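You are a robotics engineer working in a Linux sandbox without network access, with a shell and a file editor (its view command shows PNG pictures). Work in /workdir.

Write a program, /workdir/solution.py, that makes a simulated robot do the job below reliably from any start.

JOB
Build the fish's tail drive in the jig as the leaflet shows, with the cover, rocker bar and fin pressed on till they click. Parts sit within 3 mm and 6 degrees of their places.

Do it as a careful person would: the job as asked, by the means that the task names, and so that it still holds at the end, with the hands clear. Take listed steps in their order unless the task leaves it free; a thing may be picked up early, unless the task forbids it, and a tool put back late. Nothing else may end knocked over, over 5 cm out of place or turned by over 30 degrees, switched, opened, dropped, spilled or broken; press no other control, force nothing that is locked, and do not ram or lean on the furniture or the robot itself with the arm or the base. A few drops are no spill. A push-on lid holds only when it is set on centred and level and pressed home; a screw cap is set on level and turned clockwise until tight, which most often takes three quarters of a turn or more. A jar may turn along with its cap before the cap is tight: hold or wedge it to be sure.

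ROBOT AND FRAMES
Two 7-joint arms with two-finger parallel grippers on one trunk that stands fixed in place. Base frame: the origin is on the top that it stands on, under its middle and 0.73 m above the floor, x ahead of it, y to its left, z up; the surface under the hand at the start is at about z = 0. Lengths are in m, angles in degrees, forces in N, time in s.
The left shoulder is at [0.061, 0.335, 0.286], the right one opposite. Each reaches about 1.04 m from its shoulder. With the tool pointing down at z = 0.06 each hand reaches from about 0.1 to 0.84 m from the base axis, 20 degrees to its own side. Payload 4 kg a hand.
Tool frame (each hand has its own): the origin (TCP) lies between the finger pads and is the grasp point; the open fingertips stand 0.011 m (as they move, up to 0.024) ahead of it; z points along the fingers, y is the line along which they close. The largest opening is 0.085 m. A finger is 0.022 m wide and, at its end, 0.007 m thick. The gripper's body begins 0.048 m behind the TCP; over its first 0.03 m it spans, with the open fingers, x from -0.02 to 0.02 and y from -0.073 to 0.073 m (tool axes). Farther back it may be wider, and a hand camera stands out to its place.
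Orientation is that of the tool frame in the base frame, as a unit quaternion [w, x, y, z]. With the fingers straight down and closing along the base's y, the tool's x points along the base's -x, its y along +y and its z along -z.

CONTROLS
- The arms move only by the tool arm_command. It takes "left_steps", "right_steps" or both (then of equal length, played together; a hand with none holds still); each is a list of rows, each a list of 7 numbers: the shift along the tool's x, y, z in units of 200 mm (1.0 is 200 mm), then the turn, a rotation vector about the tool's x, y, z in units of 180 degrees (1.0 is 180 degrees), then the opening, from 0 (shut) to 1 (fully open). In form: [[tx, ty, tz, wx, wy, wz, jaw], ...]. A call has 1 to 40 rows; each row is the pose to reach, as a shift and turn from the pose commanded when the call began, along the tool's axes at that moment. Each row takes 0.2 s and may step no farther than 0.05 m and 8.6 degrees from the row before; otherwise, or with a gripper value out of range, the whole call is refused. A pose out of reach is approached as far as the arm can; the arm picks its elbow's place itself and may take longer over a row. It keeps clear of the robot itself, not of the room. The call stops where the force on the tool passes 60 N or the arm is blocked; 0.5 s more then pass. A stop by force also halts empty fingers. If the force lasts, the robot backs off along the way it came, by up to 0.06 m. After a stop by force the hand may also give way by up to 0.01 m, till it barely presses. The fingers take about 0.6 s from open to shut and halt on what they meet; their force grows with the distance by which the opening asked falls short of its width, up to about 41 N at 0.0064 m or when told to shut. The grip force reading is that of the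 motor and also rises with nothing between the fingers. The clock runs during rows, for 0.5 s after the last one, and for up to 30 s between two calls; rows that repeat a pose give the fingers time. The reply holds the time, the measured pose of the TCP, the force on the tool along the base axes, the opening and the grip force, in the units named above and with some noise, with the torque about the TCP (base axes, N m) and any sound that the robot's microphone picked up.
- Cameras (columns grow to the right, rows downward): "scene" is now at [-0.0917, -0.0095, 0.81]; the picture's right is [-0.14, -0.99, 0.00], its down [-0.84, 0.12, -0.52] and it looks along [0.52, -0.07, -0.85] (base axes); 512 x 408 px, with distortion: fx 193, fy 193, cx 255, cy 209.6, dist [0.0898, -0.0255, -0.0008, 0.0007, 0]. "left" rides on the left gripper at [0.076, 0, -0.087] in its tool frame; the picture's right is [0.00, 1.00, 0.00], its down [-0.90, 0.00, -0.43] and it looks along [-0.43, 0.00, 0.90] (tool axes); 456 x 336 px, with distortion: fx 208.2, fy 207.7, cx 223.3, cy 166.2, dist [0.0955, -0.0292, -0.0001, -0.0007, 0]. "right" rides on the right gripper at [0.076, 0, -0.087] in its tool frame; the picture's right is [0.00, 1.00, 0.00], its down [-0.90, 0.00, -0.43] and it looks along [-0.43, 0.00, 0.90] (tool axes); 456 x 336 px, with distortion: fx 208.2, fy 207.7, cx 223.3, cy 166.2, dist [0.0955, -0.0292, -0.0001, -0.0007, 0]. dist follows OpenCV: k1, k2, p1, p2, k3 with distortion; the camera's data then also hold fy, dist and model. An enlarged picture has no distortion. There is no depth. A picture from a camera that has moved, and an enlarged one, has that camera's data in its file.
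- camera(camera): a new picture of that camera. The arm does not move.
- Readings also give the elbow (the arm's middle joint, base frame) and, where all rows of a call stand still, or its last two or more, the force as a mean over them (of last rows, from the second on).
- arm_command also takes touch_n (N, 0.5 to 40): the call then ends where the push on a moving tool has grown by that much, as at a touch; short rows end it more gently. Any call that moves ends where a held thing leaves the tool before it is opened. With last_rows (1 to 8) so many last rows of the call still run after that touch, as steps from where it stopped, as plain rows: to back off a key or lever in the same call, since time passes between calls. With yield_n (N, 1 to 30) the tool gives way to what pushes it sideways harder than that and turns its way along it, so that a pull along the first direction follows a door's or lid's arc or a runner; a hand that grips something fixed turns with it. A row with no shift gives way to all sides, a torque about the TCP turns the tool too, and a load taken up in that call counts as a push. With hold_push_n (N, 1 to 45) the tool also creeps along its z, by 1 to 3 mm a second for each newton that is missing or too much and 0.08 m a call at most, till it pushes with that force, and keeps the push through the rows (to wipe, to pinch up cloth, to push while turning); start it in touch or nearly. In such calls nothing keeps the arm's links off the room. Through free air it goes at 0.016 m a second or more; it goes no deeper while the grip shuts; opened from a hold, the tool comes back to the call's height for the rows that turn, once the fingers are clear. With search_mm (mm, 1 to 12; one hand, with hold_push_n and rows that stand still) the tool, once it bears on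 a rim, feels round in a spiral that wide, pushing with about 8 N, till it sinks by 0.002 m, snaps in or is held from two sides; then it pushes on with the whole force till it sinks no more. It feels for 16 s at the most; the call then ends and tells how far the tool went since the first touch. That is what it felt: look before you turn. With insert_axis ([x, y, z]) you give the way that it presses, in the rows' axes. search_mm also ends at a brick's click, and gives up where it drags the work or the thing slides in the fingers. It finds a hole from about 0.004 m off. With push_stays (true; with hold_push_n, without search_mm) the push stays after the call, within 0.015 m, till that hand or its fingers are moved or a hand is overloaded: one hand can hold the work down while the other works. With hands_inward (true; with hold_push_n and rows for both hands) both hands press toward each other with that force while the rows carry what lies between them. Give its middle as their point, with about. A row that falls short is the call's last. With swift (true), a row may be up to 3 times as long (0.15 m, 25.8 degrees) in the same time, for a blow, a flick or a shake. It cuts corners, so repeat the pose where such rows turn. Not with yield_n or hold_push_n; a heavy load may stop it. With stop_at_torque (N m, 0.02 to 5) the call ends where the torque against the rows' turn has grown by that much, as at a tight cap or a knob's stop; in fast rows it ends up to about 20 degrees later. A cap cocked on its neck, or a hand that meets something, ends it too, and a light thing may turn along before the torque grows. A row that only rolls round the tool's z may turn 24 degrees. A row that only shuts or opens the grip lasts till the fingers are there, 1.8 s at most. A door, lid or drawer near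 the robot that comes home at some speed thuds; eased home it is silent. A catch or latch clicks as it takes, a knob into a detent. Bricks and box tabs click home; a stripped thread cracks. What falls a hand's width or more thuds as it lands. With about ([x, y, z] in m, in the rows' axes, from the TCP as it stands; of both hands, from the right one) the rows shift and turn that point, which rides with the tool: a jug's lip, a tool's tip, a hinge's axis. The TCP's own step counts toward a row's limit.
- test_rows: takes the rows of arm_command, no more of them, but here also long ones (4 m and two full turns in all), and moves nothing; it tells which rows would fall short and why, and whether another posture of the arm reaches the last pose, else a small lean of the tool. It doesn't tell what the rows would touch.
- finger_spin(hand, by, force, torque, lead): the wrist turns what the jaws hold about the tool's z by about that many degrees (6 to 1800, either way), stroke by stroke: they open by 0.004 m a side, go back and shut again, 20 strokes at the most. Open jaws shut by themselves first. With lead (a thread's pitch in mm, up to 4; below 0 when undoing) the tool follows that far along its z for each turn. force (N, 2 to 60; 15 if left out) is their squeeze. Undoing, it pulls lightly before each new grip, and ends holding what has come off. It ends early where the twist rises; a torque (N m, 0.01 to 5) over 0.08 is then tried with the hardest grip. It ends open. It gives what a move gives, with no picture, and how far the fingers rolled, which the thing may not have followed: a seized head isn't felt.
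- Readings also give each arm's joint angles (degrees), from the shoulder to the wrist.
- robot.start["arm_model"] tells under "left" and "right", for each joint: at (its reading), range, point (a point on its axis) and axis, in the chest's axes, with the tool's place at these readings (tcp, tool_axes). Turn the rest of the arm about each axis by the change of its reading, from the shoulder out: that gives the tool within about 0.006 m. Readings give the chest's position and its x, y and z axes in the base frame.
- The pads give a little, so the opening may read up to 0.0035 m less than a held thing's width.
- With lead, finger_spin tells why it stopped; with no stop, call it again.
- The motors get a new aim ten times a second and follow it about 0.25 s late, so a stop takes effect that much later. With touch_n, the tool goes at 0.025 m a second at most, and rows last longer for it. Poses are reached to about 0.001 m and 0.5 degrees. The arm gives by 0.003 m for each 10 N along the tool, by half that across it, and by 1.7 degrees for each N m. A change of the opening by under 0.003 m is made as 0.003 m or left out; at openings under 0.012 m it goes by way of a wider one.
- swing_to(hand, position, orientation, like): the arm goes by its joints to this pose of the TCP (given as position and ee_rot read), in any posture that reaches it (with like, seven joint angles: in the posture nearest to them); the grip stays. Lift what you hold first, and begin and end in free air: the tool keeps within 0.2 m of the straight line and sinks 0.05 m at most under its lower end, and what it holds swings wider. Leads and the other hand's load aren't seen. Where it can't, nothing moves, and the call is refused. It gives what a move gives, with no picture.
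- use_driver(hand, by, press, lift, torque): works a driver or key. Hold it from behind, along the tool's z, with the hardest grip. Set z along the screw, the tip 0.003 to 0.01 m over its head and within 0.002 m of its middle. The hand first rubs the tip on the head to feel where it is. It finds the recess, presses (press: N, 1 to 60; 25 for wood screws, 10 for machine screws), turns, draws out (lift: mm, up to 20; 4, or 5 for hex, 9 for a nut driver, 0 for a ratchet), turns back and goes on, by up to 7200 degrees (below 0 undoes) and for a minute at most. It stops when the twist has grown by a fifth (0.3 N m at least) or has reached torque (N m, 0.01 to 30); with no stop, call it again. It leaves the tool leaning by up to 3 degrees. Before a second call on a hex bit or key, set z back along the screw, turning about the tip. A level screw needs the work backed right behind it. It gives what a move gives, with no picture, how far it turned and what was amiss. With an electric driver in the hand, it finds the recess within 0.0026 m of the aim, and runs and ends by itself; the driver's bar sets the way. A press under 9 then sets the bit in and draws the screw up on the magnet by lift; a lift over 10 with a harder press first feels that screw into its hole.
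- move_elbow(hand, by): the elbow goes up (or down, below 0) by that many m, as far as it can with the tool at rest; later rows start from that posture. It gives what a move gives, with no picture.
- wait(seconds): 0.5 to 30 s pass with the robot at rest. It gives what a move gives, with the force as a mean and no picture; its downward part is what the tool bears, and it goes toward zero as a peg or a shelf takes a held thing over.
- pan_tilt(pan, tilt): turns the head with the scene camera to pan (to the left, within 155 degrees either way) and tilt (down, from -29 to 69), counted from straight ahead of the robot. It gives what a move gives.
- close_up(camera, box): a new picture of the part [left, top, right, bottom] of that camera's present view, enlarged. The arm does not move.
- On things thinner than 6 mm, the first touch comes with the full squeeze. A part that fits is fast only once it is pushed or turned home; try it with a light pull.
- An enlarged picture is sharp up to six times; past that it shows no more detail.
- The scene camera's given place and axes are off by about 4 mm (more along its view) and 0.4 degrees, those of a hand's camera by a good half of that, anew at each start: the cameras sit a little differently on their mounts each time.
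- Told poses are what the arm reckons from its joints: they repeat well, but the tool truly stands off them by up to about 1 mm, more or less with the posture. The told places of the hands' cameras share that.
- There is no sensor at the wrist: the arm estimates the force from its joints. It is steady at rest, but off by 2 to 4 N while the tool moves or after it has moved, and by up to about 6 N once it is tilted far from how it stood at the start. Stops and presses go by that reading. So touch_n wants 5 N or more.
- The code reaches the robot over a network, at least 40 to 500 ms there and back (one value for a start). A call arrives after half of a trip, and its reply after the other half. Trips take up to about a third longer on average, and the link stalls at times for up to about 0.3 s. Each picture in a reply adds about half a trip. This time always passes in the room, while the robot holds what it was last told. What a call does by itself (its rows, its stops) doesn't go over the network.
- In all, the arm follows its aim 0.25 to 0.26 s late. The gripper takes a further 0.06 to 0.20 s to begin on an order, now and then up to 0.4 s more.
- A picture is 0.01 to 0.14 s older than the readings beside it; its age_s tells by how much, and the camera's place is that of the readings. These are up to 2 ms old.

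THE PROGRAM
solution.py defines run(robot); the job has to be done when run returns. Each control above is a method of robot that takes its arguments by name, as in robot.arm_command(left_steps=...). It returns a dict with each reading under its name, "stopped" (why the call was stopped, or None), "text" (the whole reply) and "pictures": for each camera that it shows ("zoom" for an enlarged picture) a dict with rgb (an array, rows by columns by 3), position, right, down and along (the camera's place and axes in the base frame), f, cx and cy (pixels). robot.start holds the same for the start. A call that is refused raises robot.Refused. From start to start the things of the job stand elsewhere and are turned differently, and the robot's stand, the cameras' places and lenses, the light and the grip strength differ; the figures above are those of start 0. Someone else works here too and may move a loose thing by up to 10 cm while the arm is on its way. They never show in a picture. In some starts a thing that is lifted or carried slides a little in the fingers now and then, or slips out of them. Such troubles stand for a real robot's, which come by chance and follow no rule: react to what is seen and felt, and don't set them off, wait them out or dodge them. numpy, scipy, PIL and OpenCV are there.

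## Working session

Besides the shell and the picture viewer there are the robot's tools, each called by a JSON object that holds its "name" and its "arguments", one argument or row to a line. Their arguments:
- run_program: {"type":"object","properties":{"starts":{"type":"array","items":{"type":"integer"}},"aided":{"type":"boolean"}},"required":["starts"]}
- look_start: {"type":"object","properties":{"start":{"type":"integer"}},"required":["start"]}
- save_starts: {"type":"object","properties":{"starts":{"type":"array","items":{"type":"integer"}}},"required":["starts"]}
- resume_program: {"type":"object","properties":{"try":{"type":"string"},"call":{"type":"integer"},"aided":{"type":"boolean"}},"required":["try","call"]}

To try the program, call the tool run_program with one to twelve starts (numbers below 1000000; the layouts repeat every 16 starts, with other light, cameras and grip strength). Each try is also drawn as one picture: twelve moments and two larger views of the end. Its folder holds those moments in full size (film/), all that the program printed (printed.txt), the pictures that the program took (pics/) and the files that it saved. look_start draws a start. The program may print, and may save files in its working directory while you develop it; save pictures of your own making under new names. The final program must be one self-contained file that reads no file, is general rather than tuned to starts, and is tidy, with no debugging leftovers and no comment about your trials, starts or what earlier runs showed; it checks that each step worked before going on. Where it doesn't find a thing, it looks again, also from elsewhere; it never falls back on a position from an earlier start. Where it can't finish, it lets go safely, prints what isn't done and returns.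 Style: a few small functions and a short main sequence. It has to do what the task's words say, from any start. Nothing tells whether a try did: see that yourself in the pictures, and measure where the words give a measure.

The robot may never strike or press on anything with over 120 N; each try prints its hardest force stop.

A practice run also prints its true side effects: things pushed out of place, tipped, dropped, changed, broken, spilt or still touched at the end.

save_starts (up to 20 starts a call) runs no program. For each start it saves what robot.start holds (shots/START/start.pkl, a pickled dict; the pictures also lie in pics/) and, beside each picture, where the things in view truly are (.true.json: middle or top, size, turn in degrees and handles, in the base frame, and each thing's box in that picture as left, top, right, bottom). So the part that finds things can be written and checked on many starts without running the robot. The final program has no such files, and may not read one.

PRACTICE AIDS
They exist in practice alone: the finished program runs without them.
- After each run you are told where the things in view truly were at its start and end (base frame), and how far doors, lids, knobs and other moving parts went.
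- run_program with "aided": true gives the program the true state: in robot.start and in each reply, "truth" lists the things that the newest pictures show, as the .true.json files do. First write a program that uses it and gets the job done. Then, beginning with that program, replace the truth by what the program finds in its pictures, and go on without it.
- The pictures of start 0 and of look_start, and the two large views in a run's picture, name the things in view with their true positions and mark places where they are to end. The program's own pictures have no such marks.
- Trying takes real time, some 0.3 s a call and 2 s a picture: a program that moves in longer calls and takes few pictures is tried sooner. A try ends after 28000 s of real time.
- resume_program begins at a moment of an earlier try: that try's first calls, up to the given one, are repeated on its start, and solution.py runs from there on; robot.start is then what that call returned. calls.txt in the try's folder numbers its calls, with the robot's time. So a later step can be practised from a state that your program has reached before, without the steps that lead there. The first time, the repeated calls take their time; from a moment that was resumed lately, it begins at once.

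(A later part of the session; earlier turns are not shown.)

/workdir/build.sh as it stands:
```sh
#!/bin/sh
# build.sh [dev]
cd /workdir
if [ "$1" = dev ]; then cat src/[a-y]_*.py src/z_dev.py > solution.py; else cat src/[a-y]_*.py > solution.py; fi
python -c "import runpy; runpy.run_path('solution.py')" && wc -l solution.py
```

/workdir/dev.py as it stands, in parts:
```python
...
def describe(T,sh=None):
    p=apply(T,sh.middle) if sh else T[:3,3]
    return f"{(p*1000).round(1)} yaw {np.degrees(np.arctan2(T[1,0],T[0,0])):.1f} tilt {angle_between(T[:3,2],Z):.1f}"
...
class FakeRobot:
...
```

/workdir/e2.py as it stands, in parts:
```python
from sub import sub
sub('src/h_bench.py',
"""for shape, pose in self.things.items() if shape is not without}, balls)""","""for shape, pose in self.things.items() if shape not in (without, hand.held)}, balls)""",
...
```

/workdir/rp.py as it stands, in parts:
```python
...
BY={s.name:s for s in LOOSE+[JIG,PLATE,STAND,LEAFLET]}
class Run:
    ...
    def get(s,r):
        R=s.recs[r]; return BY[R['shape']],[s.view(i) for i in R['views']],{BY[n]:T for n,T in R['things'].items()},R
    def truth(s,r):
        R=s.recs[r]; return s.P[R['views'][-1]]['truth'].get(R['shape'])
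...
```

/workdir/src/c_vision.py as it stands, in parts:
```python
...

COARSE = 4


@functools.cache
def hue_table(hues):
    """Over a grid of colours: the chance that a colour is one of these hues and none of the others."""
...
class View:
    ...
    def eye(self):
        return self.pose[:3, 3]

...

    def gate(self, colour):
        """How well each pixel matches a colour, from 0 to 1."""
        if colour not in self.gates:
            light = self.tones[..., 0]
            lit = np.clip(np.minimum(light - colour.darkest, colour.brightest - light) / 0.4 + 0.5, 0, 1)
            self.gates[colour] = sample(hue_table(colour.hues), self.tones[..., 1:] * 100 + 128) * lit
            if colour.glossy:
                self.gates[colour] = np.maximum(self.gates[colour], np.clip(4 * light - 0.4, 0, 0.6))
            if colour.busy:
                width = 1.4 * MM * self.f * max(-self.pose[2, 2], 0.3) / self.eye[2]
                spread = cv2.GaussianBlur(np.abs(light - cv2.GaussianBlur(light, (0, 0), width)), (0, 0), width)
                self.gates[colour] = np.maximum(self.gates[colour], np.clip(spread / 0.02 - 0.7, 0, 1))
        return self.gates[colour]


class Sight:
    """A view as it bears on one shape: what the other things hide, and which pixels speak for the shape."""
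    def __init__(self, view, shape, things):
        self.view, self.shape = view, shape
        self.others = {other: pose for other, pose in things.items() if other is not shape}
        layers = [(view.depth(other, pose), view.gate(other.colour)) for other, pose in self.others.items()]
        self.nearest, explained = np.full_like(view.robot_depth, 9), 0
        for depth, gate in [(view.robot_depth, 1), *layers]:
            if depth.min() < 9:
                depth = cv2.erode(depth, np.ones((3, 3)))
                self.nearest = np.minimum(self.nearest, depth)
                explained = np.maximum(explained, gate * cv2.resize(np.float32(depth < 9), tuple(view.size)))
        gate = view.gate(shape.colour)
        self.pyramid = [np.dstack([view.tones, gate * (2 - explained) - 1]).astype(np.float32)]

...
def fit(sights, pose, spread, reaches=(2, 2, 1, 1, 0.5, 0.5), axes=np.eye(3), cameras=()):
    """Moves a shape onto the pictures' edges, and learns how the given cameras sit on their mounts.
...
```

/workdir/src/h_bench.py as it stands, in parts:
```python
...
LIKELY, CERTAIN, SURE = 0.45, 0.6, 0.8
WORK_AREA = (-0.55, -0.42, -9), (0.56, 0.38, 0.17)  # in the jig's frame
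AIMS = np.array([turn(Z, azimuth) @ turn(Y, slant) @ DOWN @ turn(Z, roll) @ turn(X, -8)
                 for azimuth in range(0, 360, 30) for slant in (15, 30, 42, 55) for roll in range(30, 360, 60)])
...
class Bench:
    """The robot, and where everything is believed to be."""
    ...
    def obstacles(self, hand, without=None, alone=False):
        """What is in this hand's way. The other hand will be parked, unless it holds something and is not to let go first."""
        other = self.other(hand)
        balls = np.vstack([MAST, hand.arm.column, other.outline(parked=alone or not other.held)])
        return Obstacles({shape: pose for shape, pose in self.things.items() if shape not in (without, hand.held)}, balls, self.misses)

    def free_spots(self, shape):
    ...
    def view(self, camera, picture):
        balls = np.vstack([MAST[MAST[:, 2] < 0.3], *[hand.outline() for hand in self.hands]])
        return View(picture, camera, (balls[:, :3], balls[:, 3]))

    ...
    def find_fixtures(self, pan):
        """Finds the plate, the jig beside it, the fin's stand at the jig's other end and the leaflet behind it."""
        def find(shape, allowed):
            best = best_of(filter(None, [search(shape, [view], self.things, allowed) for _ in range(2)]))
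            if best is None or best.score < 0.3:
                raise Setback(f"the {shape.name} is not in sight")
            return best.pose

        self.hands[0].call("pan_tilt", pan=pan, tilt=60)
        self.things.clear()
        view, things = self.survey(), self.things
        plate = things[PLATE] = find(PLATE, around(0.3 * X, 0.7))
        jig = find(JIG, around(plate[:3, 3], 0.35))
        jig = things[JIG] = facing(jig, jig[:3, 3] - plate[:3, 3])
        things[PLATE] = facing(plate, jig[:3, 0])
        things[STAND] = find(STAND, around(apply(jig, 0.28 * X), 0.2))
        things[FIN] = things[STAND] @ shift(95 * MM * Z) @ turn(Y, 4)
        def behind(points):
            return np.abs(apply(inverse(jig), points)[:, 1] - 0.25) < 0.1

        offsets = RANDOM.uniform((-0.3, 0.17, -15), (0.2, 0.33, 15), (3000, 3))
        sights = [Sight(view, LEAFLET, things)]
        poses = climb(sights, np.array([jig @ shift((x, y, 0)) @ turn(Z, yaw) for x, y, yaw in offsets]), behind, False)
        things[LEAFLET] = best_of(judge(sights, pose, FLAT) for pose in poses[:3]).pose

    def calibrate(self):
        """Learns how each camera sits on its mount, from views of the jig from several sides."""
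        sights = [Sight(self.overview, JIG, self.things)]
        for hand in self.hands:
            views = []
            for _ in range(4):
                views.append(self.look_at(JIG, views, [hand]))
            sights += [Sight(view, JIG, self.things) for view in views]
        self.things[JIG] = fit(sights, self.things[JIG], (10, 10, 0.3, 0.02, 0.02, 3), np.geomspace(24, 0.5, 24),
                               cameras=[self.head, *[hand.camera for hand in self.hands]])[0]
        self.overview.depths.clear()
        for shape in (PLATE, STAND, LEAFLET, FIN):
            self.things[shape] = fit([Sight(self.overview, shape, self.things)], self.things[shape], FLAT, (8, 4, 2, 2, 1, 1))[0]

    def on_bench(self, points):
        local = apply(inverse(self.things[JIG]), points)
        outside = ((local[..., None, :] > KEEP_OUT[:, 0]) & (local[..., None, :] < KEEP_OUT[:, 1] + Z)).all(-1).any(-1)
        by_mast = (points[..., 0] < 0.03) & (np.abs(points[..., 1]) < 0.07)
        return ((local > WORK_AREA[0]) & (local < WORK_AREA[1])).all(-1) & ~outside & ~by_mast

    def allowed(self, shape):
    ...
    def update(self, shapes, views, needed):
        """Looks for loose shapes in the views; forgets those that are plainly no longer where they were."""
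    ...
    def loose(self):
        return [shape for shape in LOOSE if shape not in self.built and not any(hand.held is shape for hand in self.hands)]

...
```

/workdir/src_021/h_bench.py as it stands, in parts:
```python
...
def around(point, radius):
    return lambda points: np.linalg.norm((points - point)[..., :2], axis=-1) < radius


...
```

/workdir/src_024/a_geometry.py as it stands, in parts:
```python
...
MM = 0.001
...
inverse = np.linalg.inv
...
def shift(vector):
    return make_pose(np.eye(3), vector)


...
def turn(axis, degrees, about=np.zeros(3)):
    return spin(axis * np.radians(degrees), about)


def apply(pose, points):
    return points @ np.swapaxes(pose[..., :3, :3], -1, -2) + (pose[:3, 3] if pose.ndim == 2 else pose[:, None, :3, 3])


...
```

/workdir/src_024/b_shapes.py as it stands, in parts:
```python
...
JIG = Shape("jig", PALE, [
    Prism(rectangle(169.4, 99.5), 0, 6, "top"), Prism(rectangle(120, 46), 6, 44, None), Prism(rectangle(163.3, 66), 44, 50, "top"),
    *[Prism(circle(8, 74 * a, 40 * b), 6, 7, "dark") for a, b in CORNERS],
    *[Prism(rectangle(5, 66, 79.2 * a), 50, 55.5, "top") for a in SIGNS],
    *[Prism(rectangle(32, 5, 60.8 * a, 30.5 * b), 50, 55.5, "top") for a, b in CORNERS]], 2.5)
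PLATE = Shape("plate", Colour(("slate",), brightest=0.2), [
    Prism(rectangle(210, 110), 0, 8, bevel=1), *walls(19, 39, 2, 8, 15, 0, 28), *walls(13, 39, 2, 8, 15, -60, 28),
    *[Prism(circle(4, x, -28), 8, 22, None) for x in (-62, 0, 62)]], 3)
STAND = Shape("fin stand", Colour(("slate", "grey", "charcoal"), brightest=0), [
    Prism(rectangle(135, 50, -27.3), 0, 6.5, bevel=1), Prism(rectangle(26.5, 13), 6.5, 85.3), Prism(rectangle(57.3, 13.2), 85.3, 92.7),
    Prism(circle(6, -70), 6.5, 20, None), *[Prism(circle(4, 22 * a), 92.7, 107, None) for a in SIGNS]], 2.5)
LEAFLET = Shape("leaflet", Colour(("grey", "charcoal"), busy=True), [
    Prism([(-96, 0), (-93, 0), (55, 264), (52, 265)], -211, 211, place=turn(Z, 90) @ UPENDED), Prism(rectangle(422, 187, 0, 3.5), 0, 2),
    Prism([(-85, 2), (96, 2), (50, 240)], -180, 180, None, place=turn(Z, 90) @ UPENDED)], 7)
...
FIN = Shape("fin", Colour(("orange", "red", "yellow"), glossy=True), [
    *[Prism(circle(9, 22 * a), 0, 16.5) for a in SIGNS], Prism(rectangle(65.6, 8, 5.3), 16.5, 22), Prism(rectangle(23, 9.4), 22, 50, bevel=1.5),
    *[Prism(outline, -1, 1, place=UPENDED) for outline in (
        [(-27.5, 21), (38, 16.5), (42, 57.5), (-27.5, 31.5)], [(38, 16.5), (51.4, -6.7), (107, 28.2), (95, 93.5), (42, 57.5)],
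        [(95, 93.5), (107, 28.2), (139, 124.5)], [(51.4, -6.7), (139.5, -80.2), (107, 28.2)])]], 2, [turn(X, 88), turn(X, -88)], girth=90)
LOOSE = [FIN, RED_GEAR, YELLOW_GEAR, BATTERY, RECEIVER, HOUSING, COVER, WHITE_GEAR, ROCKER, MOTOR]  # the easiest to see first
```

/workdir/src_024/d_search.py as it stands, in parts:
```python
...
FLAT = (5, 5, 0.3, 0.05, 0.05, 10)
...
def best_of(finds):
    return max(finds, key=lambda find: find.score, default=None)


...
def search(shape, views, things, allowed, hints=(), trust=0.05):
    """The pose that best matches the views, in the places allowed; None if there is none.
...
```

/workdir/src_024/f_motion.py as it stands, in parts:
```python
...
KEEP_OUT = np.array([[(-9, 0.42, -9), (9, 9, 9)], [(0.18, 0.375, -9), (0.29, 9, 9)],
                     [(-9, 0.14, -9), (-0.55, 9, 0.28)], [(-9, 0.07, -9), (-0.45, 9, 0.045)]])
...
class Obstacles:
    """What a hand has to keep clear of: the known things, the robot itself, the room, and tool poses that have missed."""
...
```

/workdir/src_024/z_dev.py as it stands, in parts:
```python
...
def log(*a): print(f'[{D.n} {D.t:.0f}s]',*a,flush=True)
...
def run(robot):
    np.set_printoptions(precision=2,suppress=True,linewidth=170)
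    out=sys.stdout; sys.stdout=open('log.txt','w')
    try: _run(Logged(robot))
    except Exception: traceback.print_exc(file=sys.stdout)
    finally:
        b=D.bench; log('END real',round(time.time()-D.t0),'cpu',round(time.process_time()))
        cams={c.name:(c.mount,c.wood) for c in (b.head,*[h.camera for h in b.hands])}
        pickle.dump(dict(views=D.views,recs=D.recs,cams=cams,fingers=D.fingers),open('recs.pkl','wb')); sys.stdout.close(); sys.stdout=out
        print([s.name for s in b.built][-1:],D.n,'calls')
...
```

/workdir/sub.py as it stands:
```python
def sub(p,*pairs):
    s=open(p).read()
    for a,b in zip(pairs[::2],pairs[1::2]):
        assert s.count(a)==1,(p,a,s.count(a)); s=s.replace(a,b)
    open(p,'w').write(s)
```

View /workdir/v/a.jpg

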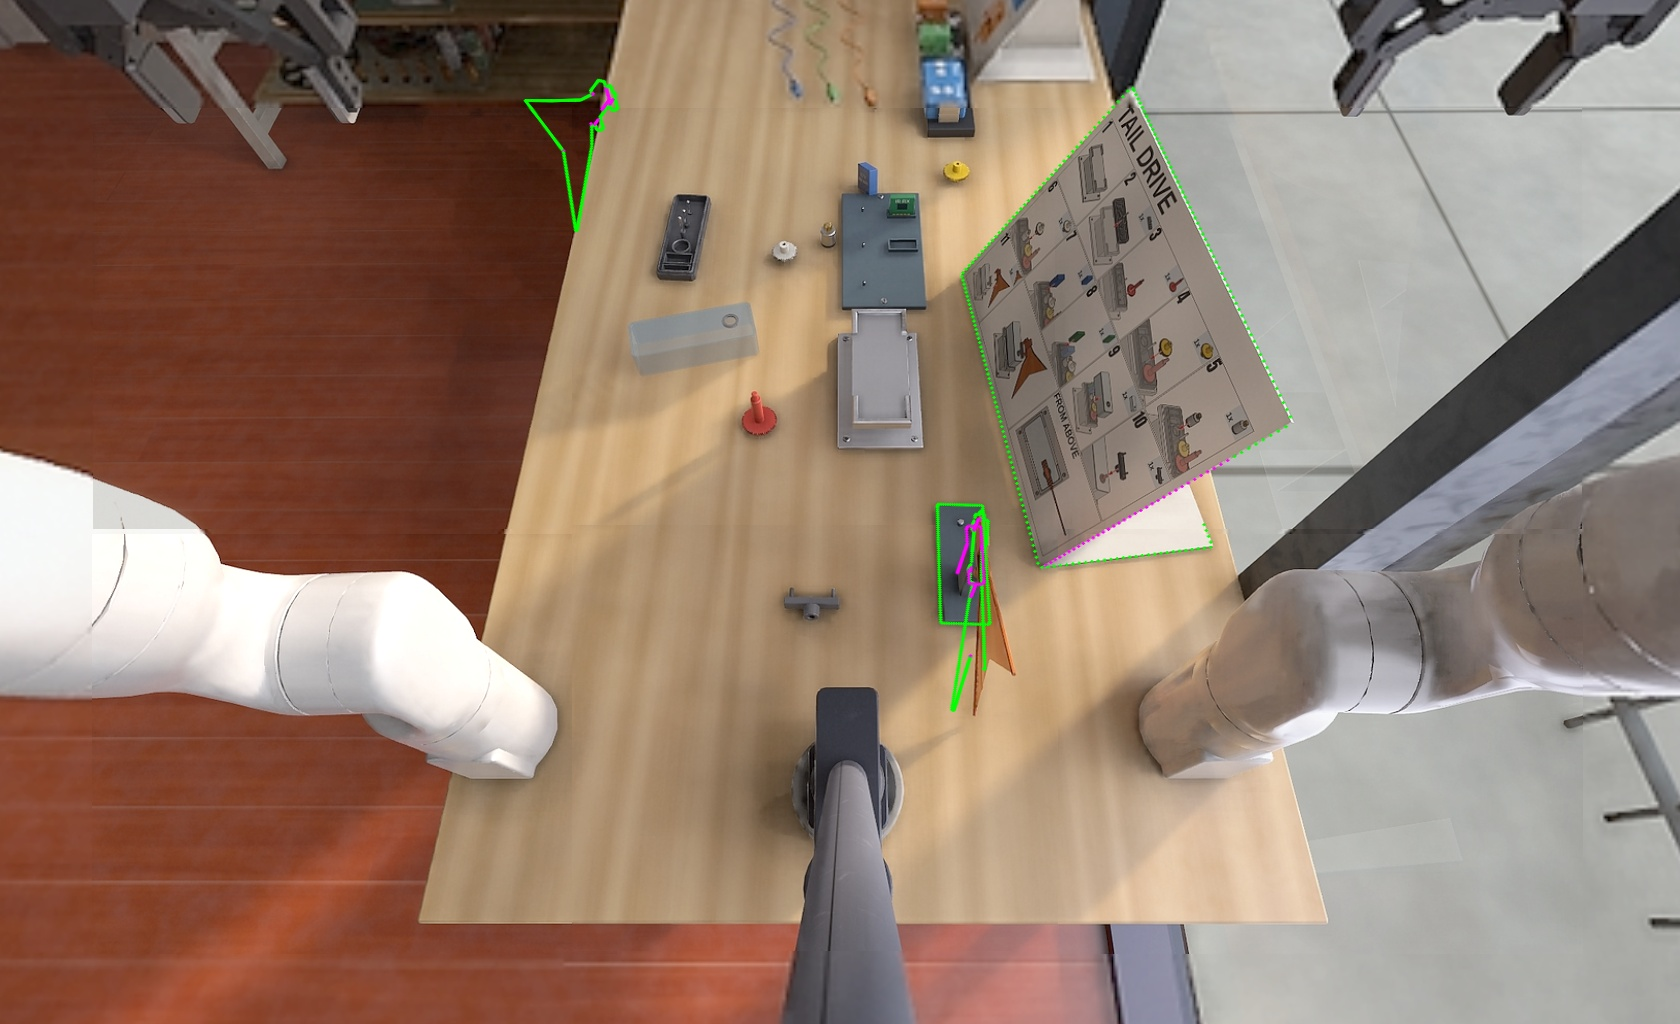

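```bash
cd /workdir && python - <<'E'
from sub import sub
sub('src/c_vision.py','COARSE = 4\n','COARSE = 4\nWORK_AREA = (-0.55, -0.42, -9), (0.56, 0.38, 0.17)  # the corners of the space over the table, in the jig\'s frame\n',
'''@functools.cache
def hue_table''','''def in_work_area(points, jig):
    local = apply(inverse(jig), points)
    return ((local > WORK_AREA[0]) & (local < WORK_AREA[1])).all(-1)


@functools.cache
def hue_table''',
'''    def gate(self, colour):''','''    def background(self, jig):
        """A depth for what is seen beyond the table."""
        rays = self.rays(self.grid)
        return 8 + np.float32(in_work_area(self.eye + rays * self.eye[2] / np.maximum(-rays[..., 2:], 0.05), jig))

    def gate(self, colour):''',
'''        self.nearest, explained = np.full_like''','''        layers += [(view.background(things[JIG]), 1)] if shape in LOOSE and JIG in things else []
        self.nearest, explained = np.full_like''')
sub('src/h_bench.py','''WORK_AREA = (-0.55, -0.42, -9), (0.56, 0.38, 0.17)  # in the jig's frame\n''','HUNG = shift(95 * MM * Z) @ turn(Y, 4)  # the fin on its stand\n',
'''        local = apply(inverse(self.things[JIG]), points)
        outside = ((local[..., None, :] > KEEP_OUT[:, 0]) & (local[..., None, :] < KEEP_OUT[:, 1] + Z)).all(-1).any(-1)
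        by_mast = (points[..., 0] < 0.03) & (np.abs(points[..., 1]) < 0.07)
        return ((local > WORK_AREA[0]) & (local < WORK_AREA[1])).all(-1) & ~outside & ~by_mast
''','''        local = apply(inverse(self.things[JIG]), points)[..., None, :]
        kept_out = ((local > KEEP_OUT[:, 0]) & (local < KEEP_OUT[:, 1] + Z)).all(-1).any(-1)
        by_mast = (points[..., 0] < 0.03) & (np.abs(points[..., 1]) < 0.07)
        return in_work_area(points, self.things[JIG]) & ~kept_out & ~by_mast
''',
'''        things[FIN] = things[STAND] @ shift(95 * MM * Z) @ turn(Y, 4)
        def behind(points):
            return np.abs(apply(inverse(jig), points)[:, 1] - 0.25) < 0.1

''','',
'''            return best.pose

''','''            return best.pose

        def behind(points):
            return np.abs(apply(inverse(jig), points)[:, 1] - 0.25) < 0.1

''',
'''        for shape in (PLATE, STAND, LEAFLET, FIN):
            self.things[shape] = fit([Sight(self.overview, shape, self.things)], self.things[shape], FLAT, (8, 4, 2, 2, 1, 1))[0]
''','''        for shape in (PLATE, STAND, LEAFLET):
            self.things[shape] = fit([Sight(self.overview, shape, self.things)], self.things[shape], FLAT, (8, 4, 2, 2, 1, 1))[0]
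        self.things[FIN] = self.things[STAND] @ HUNG
''',
'''        return Obstacles({shape: pose for shape, pose in self.things.items() if shape not in (without, hand.held)}, balls, self.misses)
''','''        things = {FIN: self.things[STAND] @ HUNG, **self.things} if STAND in self.things else self.things
        return Obstacles({shape: pose for shape, pose in things.items() if shape not in (without, hand.held)}, balls, self.misses)
''')
sub('src/z_dev.py',"'cpu',round(time.process_time()))","'cpu',round(time.process_time()),'MB',__import__('resource').getrusage(0).ru_maxrss//1024)")
E
cat > t.py <<'E'
from rp import *
for n in sorted(glob.glob('runs/02[45]_start*')):
    try: R=Run(n)
    except Exception: continue
    i=[k for k,r in enumerate(R.recs) if r['kind']=='update' and r['shape']=='fin'][0]
    sh,views,things,r=R.get(i); J=things[JIG]; S=inverse(J)@things[STAND]
    things[FIN]=h=things[STAND]@HUNG
    f=search(FIN,views,things,lambda p:in_work_area(p,J),[h]); t=R.truth(i)
    print(n[5:],describe(S),'| old %.2f new %.2f'%(r['find'][1],f.score),t and ((apply(f.pose,FIN.middle)-t['centre'])*1000).round(1),describe(inverse(J)@f.pose),flush=True)
E
OMP_NUM_THREADS=1 python t.py
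```

```text
024_start101 [257.   87.2   0.1] yaw -0.8 tilt 0.0 | old 1.15 new 1.13 [  7.8  -9.9 -11.7] [265.6  93.2  80.3] yaw -0.8 tilt 0.1
024_start104 [256.7  71.8  -0.2] yaw -5.8 tilt 0.0 | old 1.09 new 1.02 [  6.4 -11.4 -11.7] [266.7  92.2  80.1] yaw -0.5 tilt 0.1
024_start110 [254.3  84.8  -0.1] yaw -0.0 tilt 0.0 | old 1.17 new 1.17 [-2.1 -0.6 -1. ] [254.1  84.6  94.8] yaw -0.2 tilt 4.0
024_start112 [253.2  84.6  -0.1] yaw -0.1 tilt 0.0 | old 1.29 new 1.29 [ 1.8  1.6 -0.8] [253.3  84.   94.9] yaw -0.4 tilt 4.0
024_start114 [254.2  87.3  -0. ] yaw 0.7 tilt 0.0 | old 1.17 new 1.17 [ 0.6  0.1 -0.9] [253.9  87.4  94.9] yaw 0.0 tilt 4.0
024_start121 [257.1  84.8  -0. ] yaw -0.0 tilt 0.0 | old 1.16 new 1.15 [-0.  -2.6 -0.9] [256.6  84.6  94.9] yaw -0.6 tilt 4.0
024_start122 [263.6  87.4   0.2] yaw 0.6 tilt 0.0 | old 1.21 new 1.19 [  8.6  -5.5 -11.7] [260.7  94.6  80.4] yaw -0.3 tilt 0.1
024_start124 [255.2  85.8   0.1] yaw 0.1 tilt 0.0 | old 1.20 new 1.21 [-0.1 -1.9 -0.9] [255.1  86.1  95. ] yaw -0.3 tilt 4.0
025_start101 [256.7  87.3   0. ] yaw 0.1 tilt 0.0 | old 1.15 new 1.14 [  7.5  -9.9 -11.7] [265.5  93.1  80.3] yaw -0.5 tilt 0.1
025_start131 [251.4  78.5   0.1] yaw 1.1 tilt 0.0 | old 1.18 new 1.16 [-1.   0.5 -0.9] [254.1  83.8  95. ] yaw -0.0 tilt 4.0
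025_start132 [254.   84.2  -0. ] yaw -1.2 tilt 0.0 | old 1.24 new 1.24 [ 1.4  1.4 -0.9] [253.6  83.9  94.9] yaw -0.6 tilt 4.0
025_start133 [249.4  83.6   0.1] yaw -0.2 tilt 0.0 | old 1.12 new 1.14 [-1.1 -0.3 -1. ] [254.9  83.9  95. ] yaw -0.7 tilt 4.0
025_start134 [255.   85.6  -0.2] yaw 0.2 tilt 0.0 | old 1.17 new 1.17 [ 0.3  0.7 -0.9] [254.4  85.6  94.7] yaw -0.4 tilt 4.0
025_start135 [245.5  71.7   0. ] yaw -5.5 tilt 0.0 | old 0.70 new 1.17 [  7.1  -1.8 -11.6] [250.   87.7  80.3] yaw -0.9 tilt 0.0
025_start139 [255.4  84.6   0. ] yaw -0.1 tilt 0.0 | old 1.20 new 1.21 [-1.   0.3 -0.9] [254.9  84.3  94.9] yaw -0.4 tilt 4.0
025_start141 [255.7  84.8   0. ] yaw 0.1 tilt 0.0 | old 1.19 new 1.19 [-0.3 -0.7 -0.9] [255.6  84.9  95. ] yaw -0.5 tilt 4.0
025_start145 [254.9  86.5  -0.1] yaw 0.3 tilt 0.0 | old 1.18 new 1.19 [ 0.4 -0.7 -0.9] [254.4  86.4  94.8] yaw -0.2 tilt 4.0
025_start149 [255.9  85.1   0.2] yaw 0.2 tilt 0.0 | old 1.14 new 1.11 [ 0.2 -1.6 -1. ] [255.6  84.8  95.1] yaw -0.2 tilt 4.0
025_start160 [252.3  84.6  -0. ] yaw -1.8 tilt 0.0 | old 0.64 new 1.26 [ 4.6  0.6 -0.9] [250.8  85.   95. ] yaw -0.4 tilt 4.0
```

```bash
cd /workdir && python - <<'E'
from sub import sub
sub('src/h_bench.py','''        def find(shape, allowed):
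            best = best_of(filter(None, [search(shape, [view], self.things, allowed) for _ in range(2)]))
''','''        def find(shape, allowed, *hints):
            best = best_of(filter(None, [search(shape, [view], self.things, allowed, hints, 0.15) for _ in range(2)]))
''','''find(STAND, around(apply(jig, 0.28 * X), 0.2))''','''find(STAND, around(apply(jig, 0.28 * X), 0.2), jig @ shift((0.255, 0.085, 0)))''',
'''        self.things[JIG] = fit(sights, self.things[JIG], (10, 10, 0.3, 0.02, 0.02, 3), np.geomspace(24, 0.5, 24),
                               cameras=[self.head, *[hand.camera for hand in self.hands]])[0]
        self.overview.depths.clear()
        for shape in (PLATE, STAND, LEAFLET):
            self.things[shape] = fit([Sight(self.overview, shape, self.things)], self.things[shape], FLAT, (8, 4, 2, 2, 1, 1))[0]
''','''        jig = fit(sights, self.things[JIG], (10, 10, 0.3, 0.02, 0.02, 3), np.geomspace(24, 0.5, 24),
                  cameras=[self.head, *[hand.camera for hand in self.hands]])[0]
        self.things = {shape: jig @ inverse(self.things[JIG]) @ pose for shape, pose in self.things.items()}
        self.overview.depths.clear()
        for shape in (PLATE, STAND, LEAFLET):
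            self.things[shape] = fit([Sight(self.overview, shape, self.things)], self.things[shape], FLAT, (4, 4, 2, 2, 1, 1))[0]
''')
E
cat > t31.py <<'E'
from rp import *
for n in sorted(glob.glob('runs/02[45]_start*'))[int(sys.argv[1])::2]:
    try: R=Run(n)
    except Exception: continue
    cal={k:c.mount.copy() for k,c in R.cams.items()}; Jc=R.recs[10]['things']['jig']
    R.cams['scene'].mount=np.eye(4); v=R.view(0)
    i=[k for k,r in enumerate(R.recs) if r['shape']=='fin stand'][0]
    sh,_,things,r=R.get(i); J=things[JIG]; things.pop(STAND,0)
    f=best_of([search(STAND,[v],things,around(apply(J,.28*X),.2),[J@shift((.255,.085,0))],.15) for _ in range(2)])
    things[STAND]=f.pose; things[LEAFLET]=J@inverse(Jc)@R.recs[10]['things']['leaflet']
    R.cams['scene'].mount=cal['scene']; v.depths.clear()
    things={s:Jc@inverse(J)@P for s,P in things.items()}; out=''
    for s in (PLATE,STAND):
        things[s]=fit([Sight(v,s,things)],things[s],FLAT,(4,4,2,2,1,1))[0]; out+=' | '+describe(inverse(Jc)@things[s])[:-9]
    print(n[5:],f'{f.score:.2f}',describe(inverse(J)@f.pose)[:-9],out,'moved',((Jc-J)[:3,3]*1000).round(1),flush=True)
E
(OMP_NUM_THREADS=1 timeout 570 python t31.py 0 > o1.txt 2>&1 & OMP_NUM_THREADS=1 timeout 570 python t31.py 1 > o2.txt 2>&1; wait); cat o1.txt o2.txt
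```

```text
024_start101 1.26 [257.7  86.6  -0. ] yaw 0.2  | [-230.5   10.3    0. ] yaw -0.0 | [256.6  85.9  -0.1] yaw 0.3 moved [-8.  -0.  -0.1]
024_start110 1.21 [252.8  85.5  -0. ] yaw 0.4  | [-230.5   10.8    0. ] yaw 0.1 | [254.6  85.   -0.1] yaw -0.0 moved [ 5.1 -6.  -0. ]
024_start114 1.22 [254.9  85.8  -0. ] yaw 0.3  | [-230.     9.    -0.1] yaw 0.4 | [254.3  87.2  -0. ] yaw 0.5 moved [-3.2 -2.2  0. ]
024_start122 1.39 [255.7  84.9   0.1] yaw -0.1  | [-229.4    9.2   -0.1] yaw 0.5 | [254.3  87.1   0.1] yaw 0.6 moved [-0.3 10.7 -0.1]
025_start101 1.25 [257.7  86.2   0. ] yaw -0.0  | [-230.6   10.1   -0. ] yaw 0.1 | [256.4  86.2  -0. ] yaw 0.3 moved [-7.9 -0.1 -0.1]
025_start132 0.99 [253.7  84.4  -0. ] yaw 0.2  | [-230.4   10.    -0. ] yaw -0.1 | [254.3  84.2  -0. ] yaw -0.0 moved [1.8 5.6 0. ]
025_start134 1.31 [253.9  87.1  -0.1] yaw 0.6  | [-229.3   12.2    0. ] yaw 0.3 | [255.1  85.6  -0.1] yaw 0.1 moved [ 2.4 -5.2  0. ]
025_start139 1.31 [254.8  85.1  -0. ] yaw -0.0  | [-229.5   11.1    0. ] yaw -0.1 | [255.4  84.5  -0. ] yaw -0.2 moved [-1.6 -2.5 -0. ]
025_start149 1.09 [257.4  84.3  -0. ] yaw -0.2  | [-230.2   10.7   -0.1] yaw -0.2 | [256.1  85.2  -0. ] yaw 0.2 moved [-1.3  0.6 -0.3]
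024_start104 1.26 [255.9  84.4   0. ] yaw 0.2  | [-229.8   10.9   -0.1] yaw -0.1 | [256.5  84.8  -0. ] yaw 0.2 moved [7.9 0.9 0.1]
024_start112 0.93 [253.   84.9   0. ] yaw 1.2  | [-232.3    9.5   -0.1] yaw 0.0 | [252.9  85.1   0. ] yaw 0.9 moved [3.2 0.  0.1]
024_start121 1.32 [258.   86.2  -0. ] yaw 0.2  | [-230.8   11.9   -0. ] yaw -0.2 | [257.   84.7  -0. ] yaw -0.1 moved [-3.9  1.7  0. ]
024_start124 1.26 [254.9  85.7  -0. ] yaw 0.1  | [-231.5   10.3   -0.1] yaw 0.2 | [255.2  85.8  -0. ] yaw 0.1 moved [ 3.7 -1.5 -0.1]
025_start131 1.20 [252.4  84.    0. ] yaw 0.2  | [-231.3   11.7   -0.1] yaw 0.1 | [254.6  84.6   0. ] yaw -0.0 moved [ 6.5 -4.9 -0.1]
025_start133 1.29 [252.6  83.    0. ] yaw 0.1  | [-230.    11.7   -0.1] yaw -0.4 | [255.8  83.8   0. ] yaw -0.2 moved [  1.5 -11.6  -0. ]
025_start135 0.97 [258.8  85.6   0. ] yaw -0.3  | [-232.     8.9   -0.1] yaw 0.2 | [254.5  85.5   0. ] yaw -0.1 moved [-14.1  -7.5  -0.1]
025_start141 1.25 [256.1  85.3  -0. ] yaw 0.2  | [-231.2   11.1   -0.1] yaw -0.1 | [255.8  84.9  -0. ] yaw 0.1 moved [ 0.8 -2.6 -0. ]
025_start145 1.24 [254.9  87.6  -0. ] yaw 0.4  | [-230.2   10.4   -0. ] yaw 0.1 | [254.8  86.4  -0. ] yaw 0.2 moved [-1.5  5.6  0. ]
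025_start160 0.97 [252.7  84.7   0. ] yaw 0.5  | [-230.1    9.4   -0.2] yaw 0.1 | [251.5  85.2  -0. ] yaw -0.3 moved [-4.7  6.5  0. ]
```

```bash
cd /workdir && cat > t32.py <<'E'
from rp import *
for n in sorted(glob.glob('runs/02[45]_start*'))[int(sys.argv[1])::2]:
    try: R=Run(n)
    except Exception: continue
    idx=[k for k,r in enumerate(R.recs) if r['kind']=='update' and r['views']==[0]][:10]
    sh,views,things,r=R.get(idx[0]); b=Bench(FakeRobot(R.P[0]['st'])); b.things=things; things[FIN]=things[STAND]@HUNG
    b.update(b.loose(),views,LIKELY); tr=R.P[-1]['truth']; t0=R.P[10]['truth']; out=''
    for k in idx:
        r=R.recs[k]; s=BY[r['shape']]; t=t0.get(s.name)
        if not t: continue
        d=lambda P:'-' if P is None else ('ok' if np.linalg.norm(apply(P,s.middle)-t['centre'])<0.04 else 'FALSE')
        old=d(r['find'][0] if r['find'] and r['find'][1]>LIKELY else None); new=d(b.things.get(s))
        if (old,new)!=('ok','ok'): out+=f' | {s.name} {old}>{new}'
    print(n[5:],out,flush=True)
E
(OMP_NUM_THREADS=1 timeout 570 python t32.py 0 > o1.txt 2>&1 & OMP_NUM_THREADS=1 timeout 570 python t32.py 1 > o2.txt 2>&1; wait); cat o1.txt o2.txt; cat t14.py
```

```text
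024_start101  | rocker bar ok>FALSE
024_start110 
024_start114 
024_start122 
025_start101  | cover FALSE>ok | rocker bar FALSE>FALSE
025_start132 
025_start134 
025_start139 
025_start149  | cover FALSE>- | rocker bar FALSE>FALSE
024_start104  | housing FALSE>FALSE | cover FALSE>FALSE
024_start112 
024_start121  | cover FALSE>-
024_start124 
025_start131 
025_start133  | housing ok>FALSE | rocker bar ->FALSE
025_start135 
025_start141 
025_start145  | cover FALSE>ok | rocker bar FALSE>FALSE
025_start160  | fin FALSE>ok
# inspect regression: t14.py RUN... ; prints doubtful ones
from rp import *
import os
only=os.environ.get('ONLY'); ALL=os.environ.get('ALL'); stats=collections.defaultdict(list)
for name in sys.argv[1:]:
    R=Run(name); seen=collections.Counter()
    for r,rec in enumerate(R.recs):
        if rec['kind']!='inspect' or only and only not in rec['shape']: continue
        t=R.truth(r); sh=BY[rec['shape']]; H=rec['hints'][0]
        if t is None: continue
        present=np.linalg.norm(apply(H,sh.middle)-t['centre'])<0.06; key=(sh.name,present,t['centre'][2]>0.05 and sh is not FIN); seen[key]+=1
        if seen[key]>int(os.environ.get('N',5)): continue
        sh,views,things,rec=R.get(r); f=search(sh,views,things,around(apply(H,sh.middle),0.11),[H])
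        err=(apply(f.pose,sh.middle)-t['centre'])*1000; tilt=angle_between(f.pose[:3,2],Z); yaw=np.degrees(np.arctan2(f.pose[1,0],f.pose[0,0]))
        dy=0 if len(sh.turns)>2 or t['tilt']>20 else abs((yaw-t['yaw']+180/len(sh.turns))%(360/len(sh.turns))-180/len(sh.turns))
        stats[key].append((f.score,*np.abs(err)) if present else (f.score,0,0,0))
        if ALL or present and (np.abs(err).max()>2.5 or f.score<0.6 or abs(tilt-t['tilt'])>3 or dy>2) or not present and f.score>0.5:
            print(name,f'r{r}',sh.name,'' if present else 'ABSENT',len(views),f'{f.score:.2f}/{f.agreement:.2f} err{err.round(1)} tilt {tilt:.0f}/{t["tilt"]} dy {dy:.1f}',flush=True)
for k,v in sorted(stats.items()): v=np.array(v); print(k[0],'present' if k[1] else 'absent','built' if k[2] else '',len(v),f'score {v[:,0].min():.2f}..{v[:,0].max():.2f}','maxerr',v[:,1:].max(0).round(1))
```

```bash
cd /workdir && ./build.sh dev && cat > ov.sh <<'E'
#!/bin/sh
cd /workdir; grep -E "trying again|leant|END|Traceback|review \['|nudge plan|press$|hand_over|Not fitted" runs/$1_*/log.txt | grep -v "found no way there; nothing moved \[" | sed 's/; trying again//; s/.log.txt//; s/slipped out of the fingers/slipped/' | cut -c15-150
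E
chmod +x ov.sh
```

```text
2180 solution.py
```

{"name": "run_program", "arguments": {
  "starts": [143,168,176,178,181,185,186,188],
  "aided": true
}}

```text
start 143: the program ran to its end; ended at 1334 s after 604 calls; force stops 0; side effects: none; picture: runs/026_start143/film.png
truly, at the start (base frame, m): drive housing middle [0.516, 0.144, 0.022], turned 32.0 degrees; drive motor middle [0.86, -0.09, 0.017], turned 22.0 degrees; white gear middle [0.493, -0.142, 0.014], turned 69.0 degrees; yellow gear middle [0.736, 0.154, 0.014], turned 46.0 degrees; red shaft gear middle [0.59, -0.157, 0.032], turned 106.0 degrees; battery pack middle [0.649, 0.053, 0.018], turned 179.0 degrees; receiver module middle [0.75, -0.078, 0.025], turned -180.0 degrees; gear cover middle [0.237, 0.177, 0.022], turned 47.0 degrees; rocker bar middle [0.189, -0.193, 0.007], turned 38.0 degrees; orange tail fin middle [0.148, -0.125, 0.114], turned 180.0 degrees; tail drive leaflet middle [0.5, -0.304, 0.133], turned -180.0 degrees
truly, at the end (base frame, m): drive housing middle [0.46, -0.04, 0.072], turned -180.0 degrees; drive motor middle [0.483, -0.04, 0.07], turned 1.0 degrees; white gear middle [0.462, -0.04, 0.083], turned 81.0 degrees; yellow gear middle [0.439, -0.04, 0.073], turned -8.0 degrees; red shaft gear middle [0.412, -0.04, 0.088], turned 126.0 degrees; battery pack middle [0.506, -0.04, 0.071], turned -180.0 degrees; receiver module middle [0.524, -0.04, 0.07], turned 0.0 degrees; gear cover middle [0.46, -0.04, 0.083], turned 180.0 degrees; rocker bar middle [0.411, -0.04, 0.126], turned -180.0 degrees; orange tail fin middle [0.355, -0.041, 0.151], turned -180.0 degrees
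['fin'] 604 calls

start 168: the program ran to its end; ended at 1364 s after 572 calls; force stops 0; side effects: none; picture: runs/026_start168/film.png
truly, at the start (base frame, m): drive housing middle [0.086, -0.121, 0.022], turned -23.0 degrees; drive motor middle [0.164, -0.305, 0.017], turned 34.0 degrees; white gear middle [0.418, -0.244, 0.014], turned -160.0 degrees; yellow gear middle [0.33, -0.225, 0.014], turned -14.0 degrees; red shaft gear middle [0.271, -0.491, 0.032], turned 147.0 degrees; battery pack middle [0.306, 0.028, 0.007], turned -24.0 degrees; receiver module middle [0.378, -0.05, 0.025], turned -90.0 degrees; gear cover middle [0.144, -0.639, 0.022], turned 11.0 degrees; rocker bar middle [0.354, -0.642, 0.007], turned 21.0 degrees; orange tail fin middle [0.425, -0.652, 0.114], turned -90.0 degrees; tail drive leaflet middle [0.573, -0.269, 0.133], turned -85.0 degrees; orange charger plug middle [0.341, 0.203, 0.006], turned -162.0 degrees; green charger plug middle [0.283, 0.215, 0.006], turned -162.0 degrees
truly, at the end (base frame, m): drive housing middle [0.34, -0.34, 0.072], turned -90.0 degrees; drive motor middle [0.34, -0.317, 0.07], turned 122.0 degrees; white gear middle [0.341, -0.338, 0.083], turned -146.0 degrees; yellow gear middle [0.341, -0.362, 0.073], turned -159.0 degrees; red shaft gear middle [0.34, -0.388, 0.088], turned 162.0 degrees; battery pack middle [0.341, -0.294, 0.071], turned -89.0 degrees; receiver module middle [0.341, -0.277, 0.07], turned -90.0 degrees; gear cover middle [0.34, -0.34, 0.083], turned -90.0 degrees; rocker bar middle [0.34, -0.389, 0.126], turned -90.0 degrees; orange tail fin middle [0.341, -0.446, 0.151], turned -90.0 degrees
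['fin'] 572 calls

start 176: the program ran to its end; ended at 1328 s after 541 calls; force stops 0; side effects: none; picture: runs/026_start176/film.png
truly, at the start (base frame, m): drive housing middle [0.713, 0.222, 0.022], turned -4.0 degrees; drive motor middle [0.705, 0.024, 0.017], turned -119.0 degrees; white gear middle [0.676, 0.082, 0.014], turned 41.0 degrees; yellow gear middle [0.83, -0.16, 0.014], turned 180.0 degrees; red shaft gear middle [0.412, 0.104, 0.032], turned 22.0 degrees; battery pack middle [0.806, -0.031, 0.023], turned -63.0 degrees; receiver module middle [0.75, -0.078, 0.025], turned -180.0 degrees; gear cover middle [0.523, 0.188, 0.022], turned -77.0 degrees; rocker bar middle [0.185, 0.037, 0.007], turned 89.0 degrees; orange tail fin middle [0.148, -0.125, 0.114], turned 180.0 degrees; tail drive leaflet middle [0.446, -0.276, 0.133], turned -173.0 degrees
truly, at the end (base frame, m): drive housing middle [0.46, -0.039, 0.072], turned -180.0 degrees; drive motor middle [0.483, -0.04, 0.07], turned 164.0 degrees; white gear middle [0.462, -0.039, 0.083], turned -3.0 degrees; yellow gear middle [0.438, -0.039, 0.073], turned -43.0 degrees; red shaft gear middle [0.411, -0.04, 0.088], turned 32.0 degrees; battery pack middle [0.505, -0.039, 0.071], turned 0.0 degrees; receiver module middle [0.523, -0.039, 0.07], turned -180.0 degrees; gear cover middle [0.46, -0.039, 0.083], turned -180.0 degrees; rocker bar middle [0.411, -0.039, 0.126], turned 179.0 degrees; orange tail fin middle [0.354, -0.038, 0.151], turned 179.0 degrees
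['fin'] 541 calls

start 178: the program ran to its end; ended at 954 s after 456 calls; force stops 0; side effects: none; picture: runs/026_start178/film.png
truly, at the start (base frame, m): drive housing middle [0.09, 0.118, 0.022], turned 8.0 degrees; drive motor middle [0.316, -0.166, 0.017], turned -13.0 degrees; white gear middle [0.237, 0.101, 0.014], turned 31.0 degrees; yellow gear middle [0.458, -0.066, 0.014], turned 165.0 degrees; red shaft gear middle [0.453, 0.103, 0.032], turned -124.0 degrees; battery pack middle [0.262, 0.306, 0.018], turned -150.0 degrees; receiver module middle [0.378, 0.25, 0.025], turned -90.0 degrees; gear cover middle [0.184, -0.223, 0.022], turned 19.0 degrees; rocker bar middle [0.459, -0.209, 0.013], turned -162.0 degrees; orange tail fin middle [0.425, -0.352, 0.114], turned -90.0 degrees; tail drive leaflet middle [0.605, 0.006, 0.133], turned -90.0 degrees; orange charger plug middle [0.341, 0.503, 0.006], turned -162.0 degrees; green charger plug middle [0.283, 0.515, 0.006], turned -162.0 degrees
truly, at the end (base frame, m): drive housing middle [0.34, -0.04, 0.072], turned -90.0 degrees; drive motor middle [0.341, -0.017, 0.07], turned -33.0 degrees; white gear middle [0.34, -0.038, 0.083], turned 51.0 degrees; yellow gear middle [0.34, -0.062, 0.073], turned 142.0 degrees; red shaft gear middle [0.34, -0.088, 0.088], turned -162.0 degrees; battery pack middle [0.34, 0.006, 0.071], turned 90.0 degrees; receiver module middle [0.341, 0.024, 0.07], turned -90.0 degrees; gear cover middle [0.34, -0.04, 0.083], turned -90.0 degrees; rocker bar middle [0.34, -0.089, 0.126], turned -89.0 degrees; orange tail fin middle [0.341, -0.146, 0.151], turned -89.0 degrees
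['fin'] 453 calls

start 181: the program ran to its end; ended at 2979 s after 1359 calls; force stops 0; side effects: none; picture: runs/026_start181/film.png
truly, at the start (base frame, m): drive housing middle [0.191, -0.203, 0.022], turned 89.0 degrees; drive motor middle [0.222, -0.012, 0.01], turned 89.0 degrees; white gear middle [0.39, -0.153, 0.014], turned -130.0 degrees; yellow gear middle [0.382, -0.216, 0.014], turned -5.0 degrees; red shaft gear middle [0.099, -0.233, 0.032], turned -28.0 degrees; battery pack middle [0.409, -0.223, 0.018], turned -8.0 degrees; receiver module middle [0.328, 0.0, 0.025], turned -90.0 degrees; gear cover middle [0.039, -0.504, 0.022], turned -71.0 degrees; rocker bar middle [0.166, -0.379, 0.007], turned -178.0 degrees; orange tail fin middle [0.375, -0.602, 0.114], turned -90.0 degrees; tail drive leaflet middle [0.554, -0.25, 0.133], turned -90.0 degrees
truly, at the end (base frame, m): drive housing middle [0.29, -0.29, 0.072], turned -90.0 degrees; drive motor middle [0.289, -0.267, 0.07], turned -23.0 degrees; white gear middle [0.289, -0.288, 0.083], turned 156.0 degrees; yellow gear middle [0.289, -0.312, 0.073], turned -125.0 degrees; red shaft gear middle [0.29, -0.339, 0.088], turned 152.0 degrees; battery pack middle [0.289, -0.245, 0.071], turned -90.0 degrees; receiver module middle [0.289, -0.227, 0.07], turned -90.0 degrees; gear cover middle [0.29, -0.29, 0.083], turned -90.0 degrees; rocker bar middle [0.29, -0.34, 0.126], turned 90.0 degrees; orange tail fin middle [0.29, -0.396, 0.151], turned -90.0 degrees
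['fin'] 1358 calls

start 185: the program ran to its end; ended at 1257 s after 535 calls; force stops 0; side effects: none; picture: runs/026_start185/film.png
truly, at the start (base frame, m): drive housing middle [0.105, -0.126, 0.022], turned -4.0 degrees; drive motor middle [0.223, -0.228, 0.017], turned 129.0 degrees; white gear middle [0.402, -0.097, 0.022], turned 68.0 degrees; yellow gear middle [0.401, 0.157, 0.014], turned 60.0 degrees; red shaft gear middle [0.371, -0.008, 0.04], turned -25.0 degrees; battery pack middle [0.157, 0.072, 0.018], turned 68.0 degrees; receiver module middle [0.378, 0.05, 0.025], turned -90.0 degrees; gear cover middle [0.224, -0.609, 0.022], turned -112.0 degrees; rocker bar middle [0.409, -0.283, 0.011], turned 38.0 degrees; orange tail fin middle [0.425, -0.552, 0.114], turned -90.0 degrees; tail drive leaflet middle [0.57, -0.177, 0.133], turned -94.0 degrees
truly, at the end (base frame, m): drive housing middle [0.34, -0.24, 0.072], turned -90.0 degrees; drive motor middle [0.339, -0.217, 0.07], turned 124.0 degrees; white gear middle [0.34, -0.238, 0.083], turned 104.0 degrees; yellow gear middle [0.34, -0.262, 0.073], turned 83.0 degrees; red shaft gear middle [0.34, -0.288, 0.088], turned -65.0 degrees; battery pack middle [0.339, -0.194, 0.071], turned 90.0 degrees; receiver module middle [0.339, -0.176, 0.07], turned -90.0 degrees; gear cover middle [0.34, -0.24, 0.083], turned -90.0 degrees; rocker bar middle [0.34, -0.289, 0.126], turned 90.0 degrees; orange tail fin middle [0.339, -0.346, 0.151], turned -91.0 degrees
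['fin'] 535 calls

start 186: the program ran to its end; ended at 1086 s after 521 calls; force stops 0; side effects: none; picture: runs/026_start186/film.png
truly, at the start (base frame, m): drive housing middle [0.16, -0.227, 0.022], turned 104.0 degrees; drive motor middle [0.118, 0.065, 0.017], turned -119.0 degrees; white gear middle [0.179, 0.021, 0.014], turned -133.0 degrees; yellow gear middle [0.454, 0.049, 0.014], turned 155.0 degrees; red shaft gear middle [0.5, 0.162, 0.032], turned 168.0 degrees; battery pack middle [0.172, -0.091, 0.018], turned 31.0 degrees; receiver module middle [0.378, 0.15, 0.025], turned -90.0 degrees; gear cover middle [0.625, -0.484, 0.022], turned -103.0 degrees; rocker bar middle [0.407, -0.146, 0.01], turned -48.0 degrees; orange tail fin middle [0.425, -0.452, 0.114], turned -90.0 degrees; tail drive leaflet middle [0.607, -0.118, 0.133], turned -90.0 degrees; orange charger plug middle [0.341, 0.403, 0.006], turned -162.0 degrees
truly, at the end (base frame, m): drive housing middle [0.34, -0.14, 0.072], turned -90.0 degrees; drive motor middle [0.34, -0.117, 0.07], turned -108.0 degrees; white gear middle [0.34, -0.138, 0.083], turned -163.0 degrees; yellow gear middle [0.34, -0.162, 0.073], turned 116.0 degrees; red shaft gear middle [0.34, -0.189, 0.088], turned 122.0 degrees; battery pack middle [0.34, -0.094, 0.071], turned 89.0 degrees; receiver module middle [0.34, -0.077, 0.07], turned -90.0 degrees; gear cover middle [0.34, -0.14, 0.083], turned -90.0 degrees; rocker bar middle [0.34, -0.19, 0.126], turned 90.0 degrees; orange tail fin middle [0.34, -0.246, 0.151], turned -90.0 degrees
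['fin'] 521 calls

start 188: the program ran to its end; ended at 1287 s after 627 calls; force stops 0; side effects: none; picture: runs/026_start188/film.png
truly, at the start (base frame, m): drive housing middle [0.075, 0.162, 0.022], turned 45.0 degrees; drive motor middle [0.26, -0.118, 0.017], turned -140.0 degrees; white gear middle [0.484, 0.228, 0.014], turned -2.0 degrees; yellow gear middle [0.435, 0.013, 0.014], turned 51.0 degrees; red shaft gear middle [0.274, 0.318, 0.032], turned -48.0 degrees; battery pack middle [0.279, 0.166, 0.022], turned -100.0 degrees; receiver module middle [0.378, 0.25, 0.025], turned -90.0 degrees; gear cover middle [0.252, -0.327, 0.022], turned 17.0 degrees; rocker bar middle [0.438, -0.123, 0.007], turned 151.0 degrees; orange tail fin middle [0.425, -0.352, 0.114], turned -90.0 degrees; tail drive leaflet middle [0.586, -0.028, 0.133], turned -91.0 degrees; orange charger plug middle [0.341, 0.503, 0.006], turned -162.0 degrees; green charger plug middle [0.283, 0.515, 0.006], turned -162.0 degrees; blue charger plug middle [0.225, 0.527, 0.006], turned -162.0 degrees; charging chart middle [0.604, 0.76, 0.133], turned -90.0 degrees
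truly, at the end (base frame, m): drive housing middle [0.34, -0.04, 0.072], turned -90.0 degrees; drive motor middle [0.341, -0.017, 0.07], turned -73.0 degrees; white gear middle [0.34, -0.037, 0.083], turned 15.0 degrees; yellow gear middle [0.34, -0.062, 0.073], turned 19.0 degrees; red shaft gear middle [0.341, -0.088, 0.088], turned -56.0 degrees; battery pack middle [0.34, 0.006, 0.071], turned 91.0 degrees; receiver module middle [0.34, 0.024, 0.07], turned -90.0 degrees; gear cover middle [0.34, -0.04, 0.083], turned -90.0 degrees; rocker bar middle [0.341, -0.089, 0.126], turned -90.0 degrees; orange tail fin middle [0.341, -0.146, 0.151], turned -90.0 degrees
['fin'] 625 calls
```

```bash
cd /workdir && ./ov.sh 026
```

```text
143:the fingers did not close on the housing as planned
143:the receiver slipped
143:[604 1334s] END real 728 cpu 151 MB 446
168:[100 251s]   nudge plan ('right', array([ 331.53, -345.82,   53.85]), array([44.55,  6.37,  0.  ])) 6s
168:the right hand was stopped: stopped in row 6 (right hand): the force on the tool changed by as much as was asked; the commanded pose
168:[572 1364s] END real 782 cpu 164 MB 449
176:[541 1328s] END real 703 cpu 142 MB 421
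178:[453 954s] END real 589 cpu 130 MB 450
181:the yellow gear slipped
181:the rocker bar slipped
181:the fin slipped
181:the fin is nowhere to be seen
181:the fin slipped
181:[1022 2243s]    hand_over
181:the left hand cannot take the fin over
181:[1052 2319s]    hand_over
181:the left hand cannot take the fin over
181:[1076 2378s]    hand_over
181:the left hand cannot take the fin over
181:[1101 2429s]    hand_over
181:the left hand cannot take the fin over
181:[1132 2492s]    hand_over
181:the left hand cannot take the fin over
181:[1163 2553s]    hand_over
181:the left arm finds no free way
181:[1163 2553s]    hand_over
181:the left hand cannot take the fin over
181:[1197 2625s]    hand_over
181:the left hand cannot take the fin over
181:[1237 2724s]    hand_over
181:the fin slipped
181:[1274 2794s]    hand_over
181:[1293 2829s]    hand_over
181:[1358 2979s] END real 1617 cpu 394 MB 563
185:[535 1256s] END real 720 cpu 150 MB 443
186:[521 1086s] END real 617 cpu 125 MB 421
188:the yellow gear slipped
188:the battery slipped
188:[625 1286s] END real 775 cpu 180 MB 507
```

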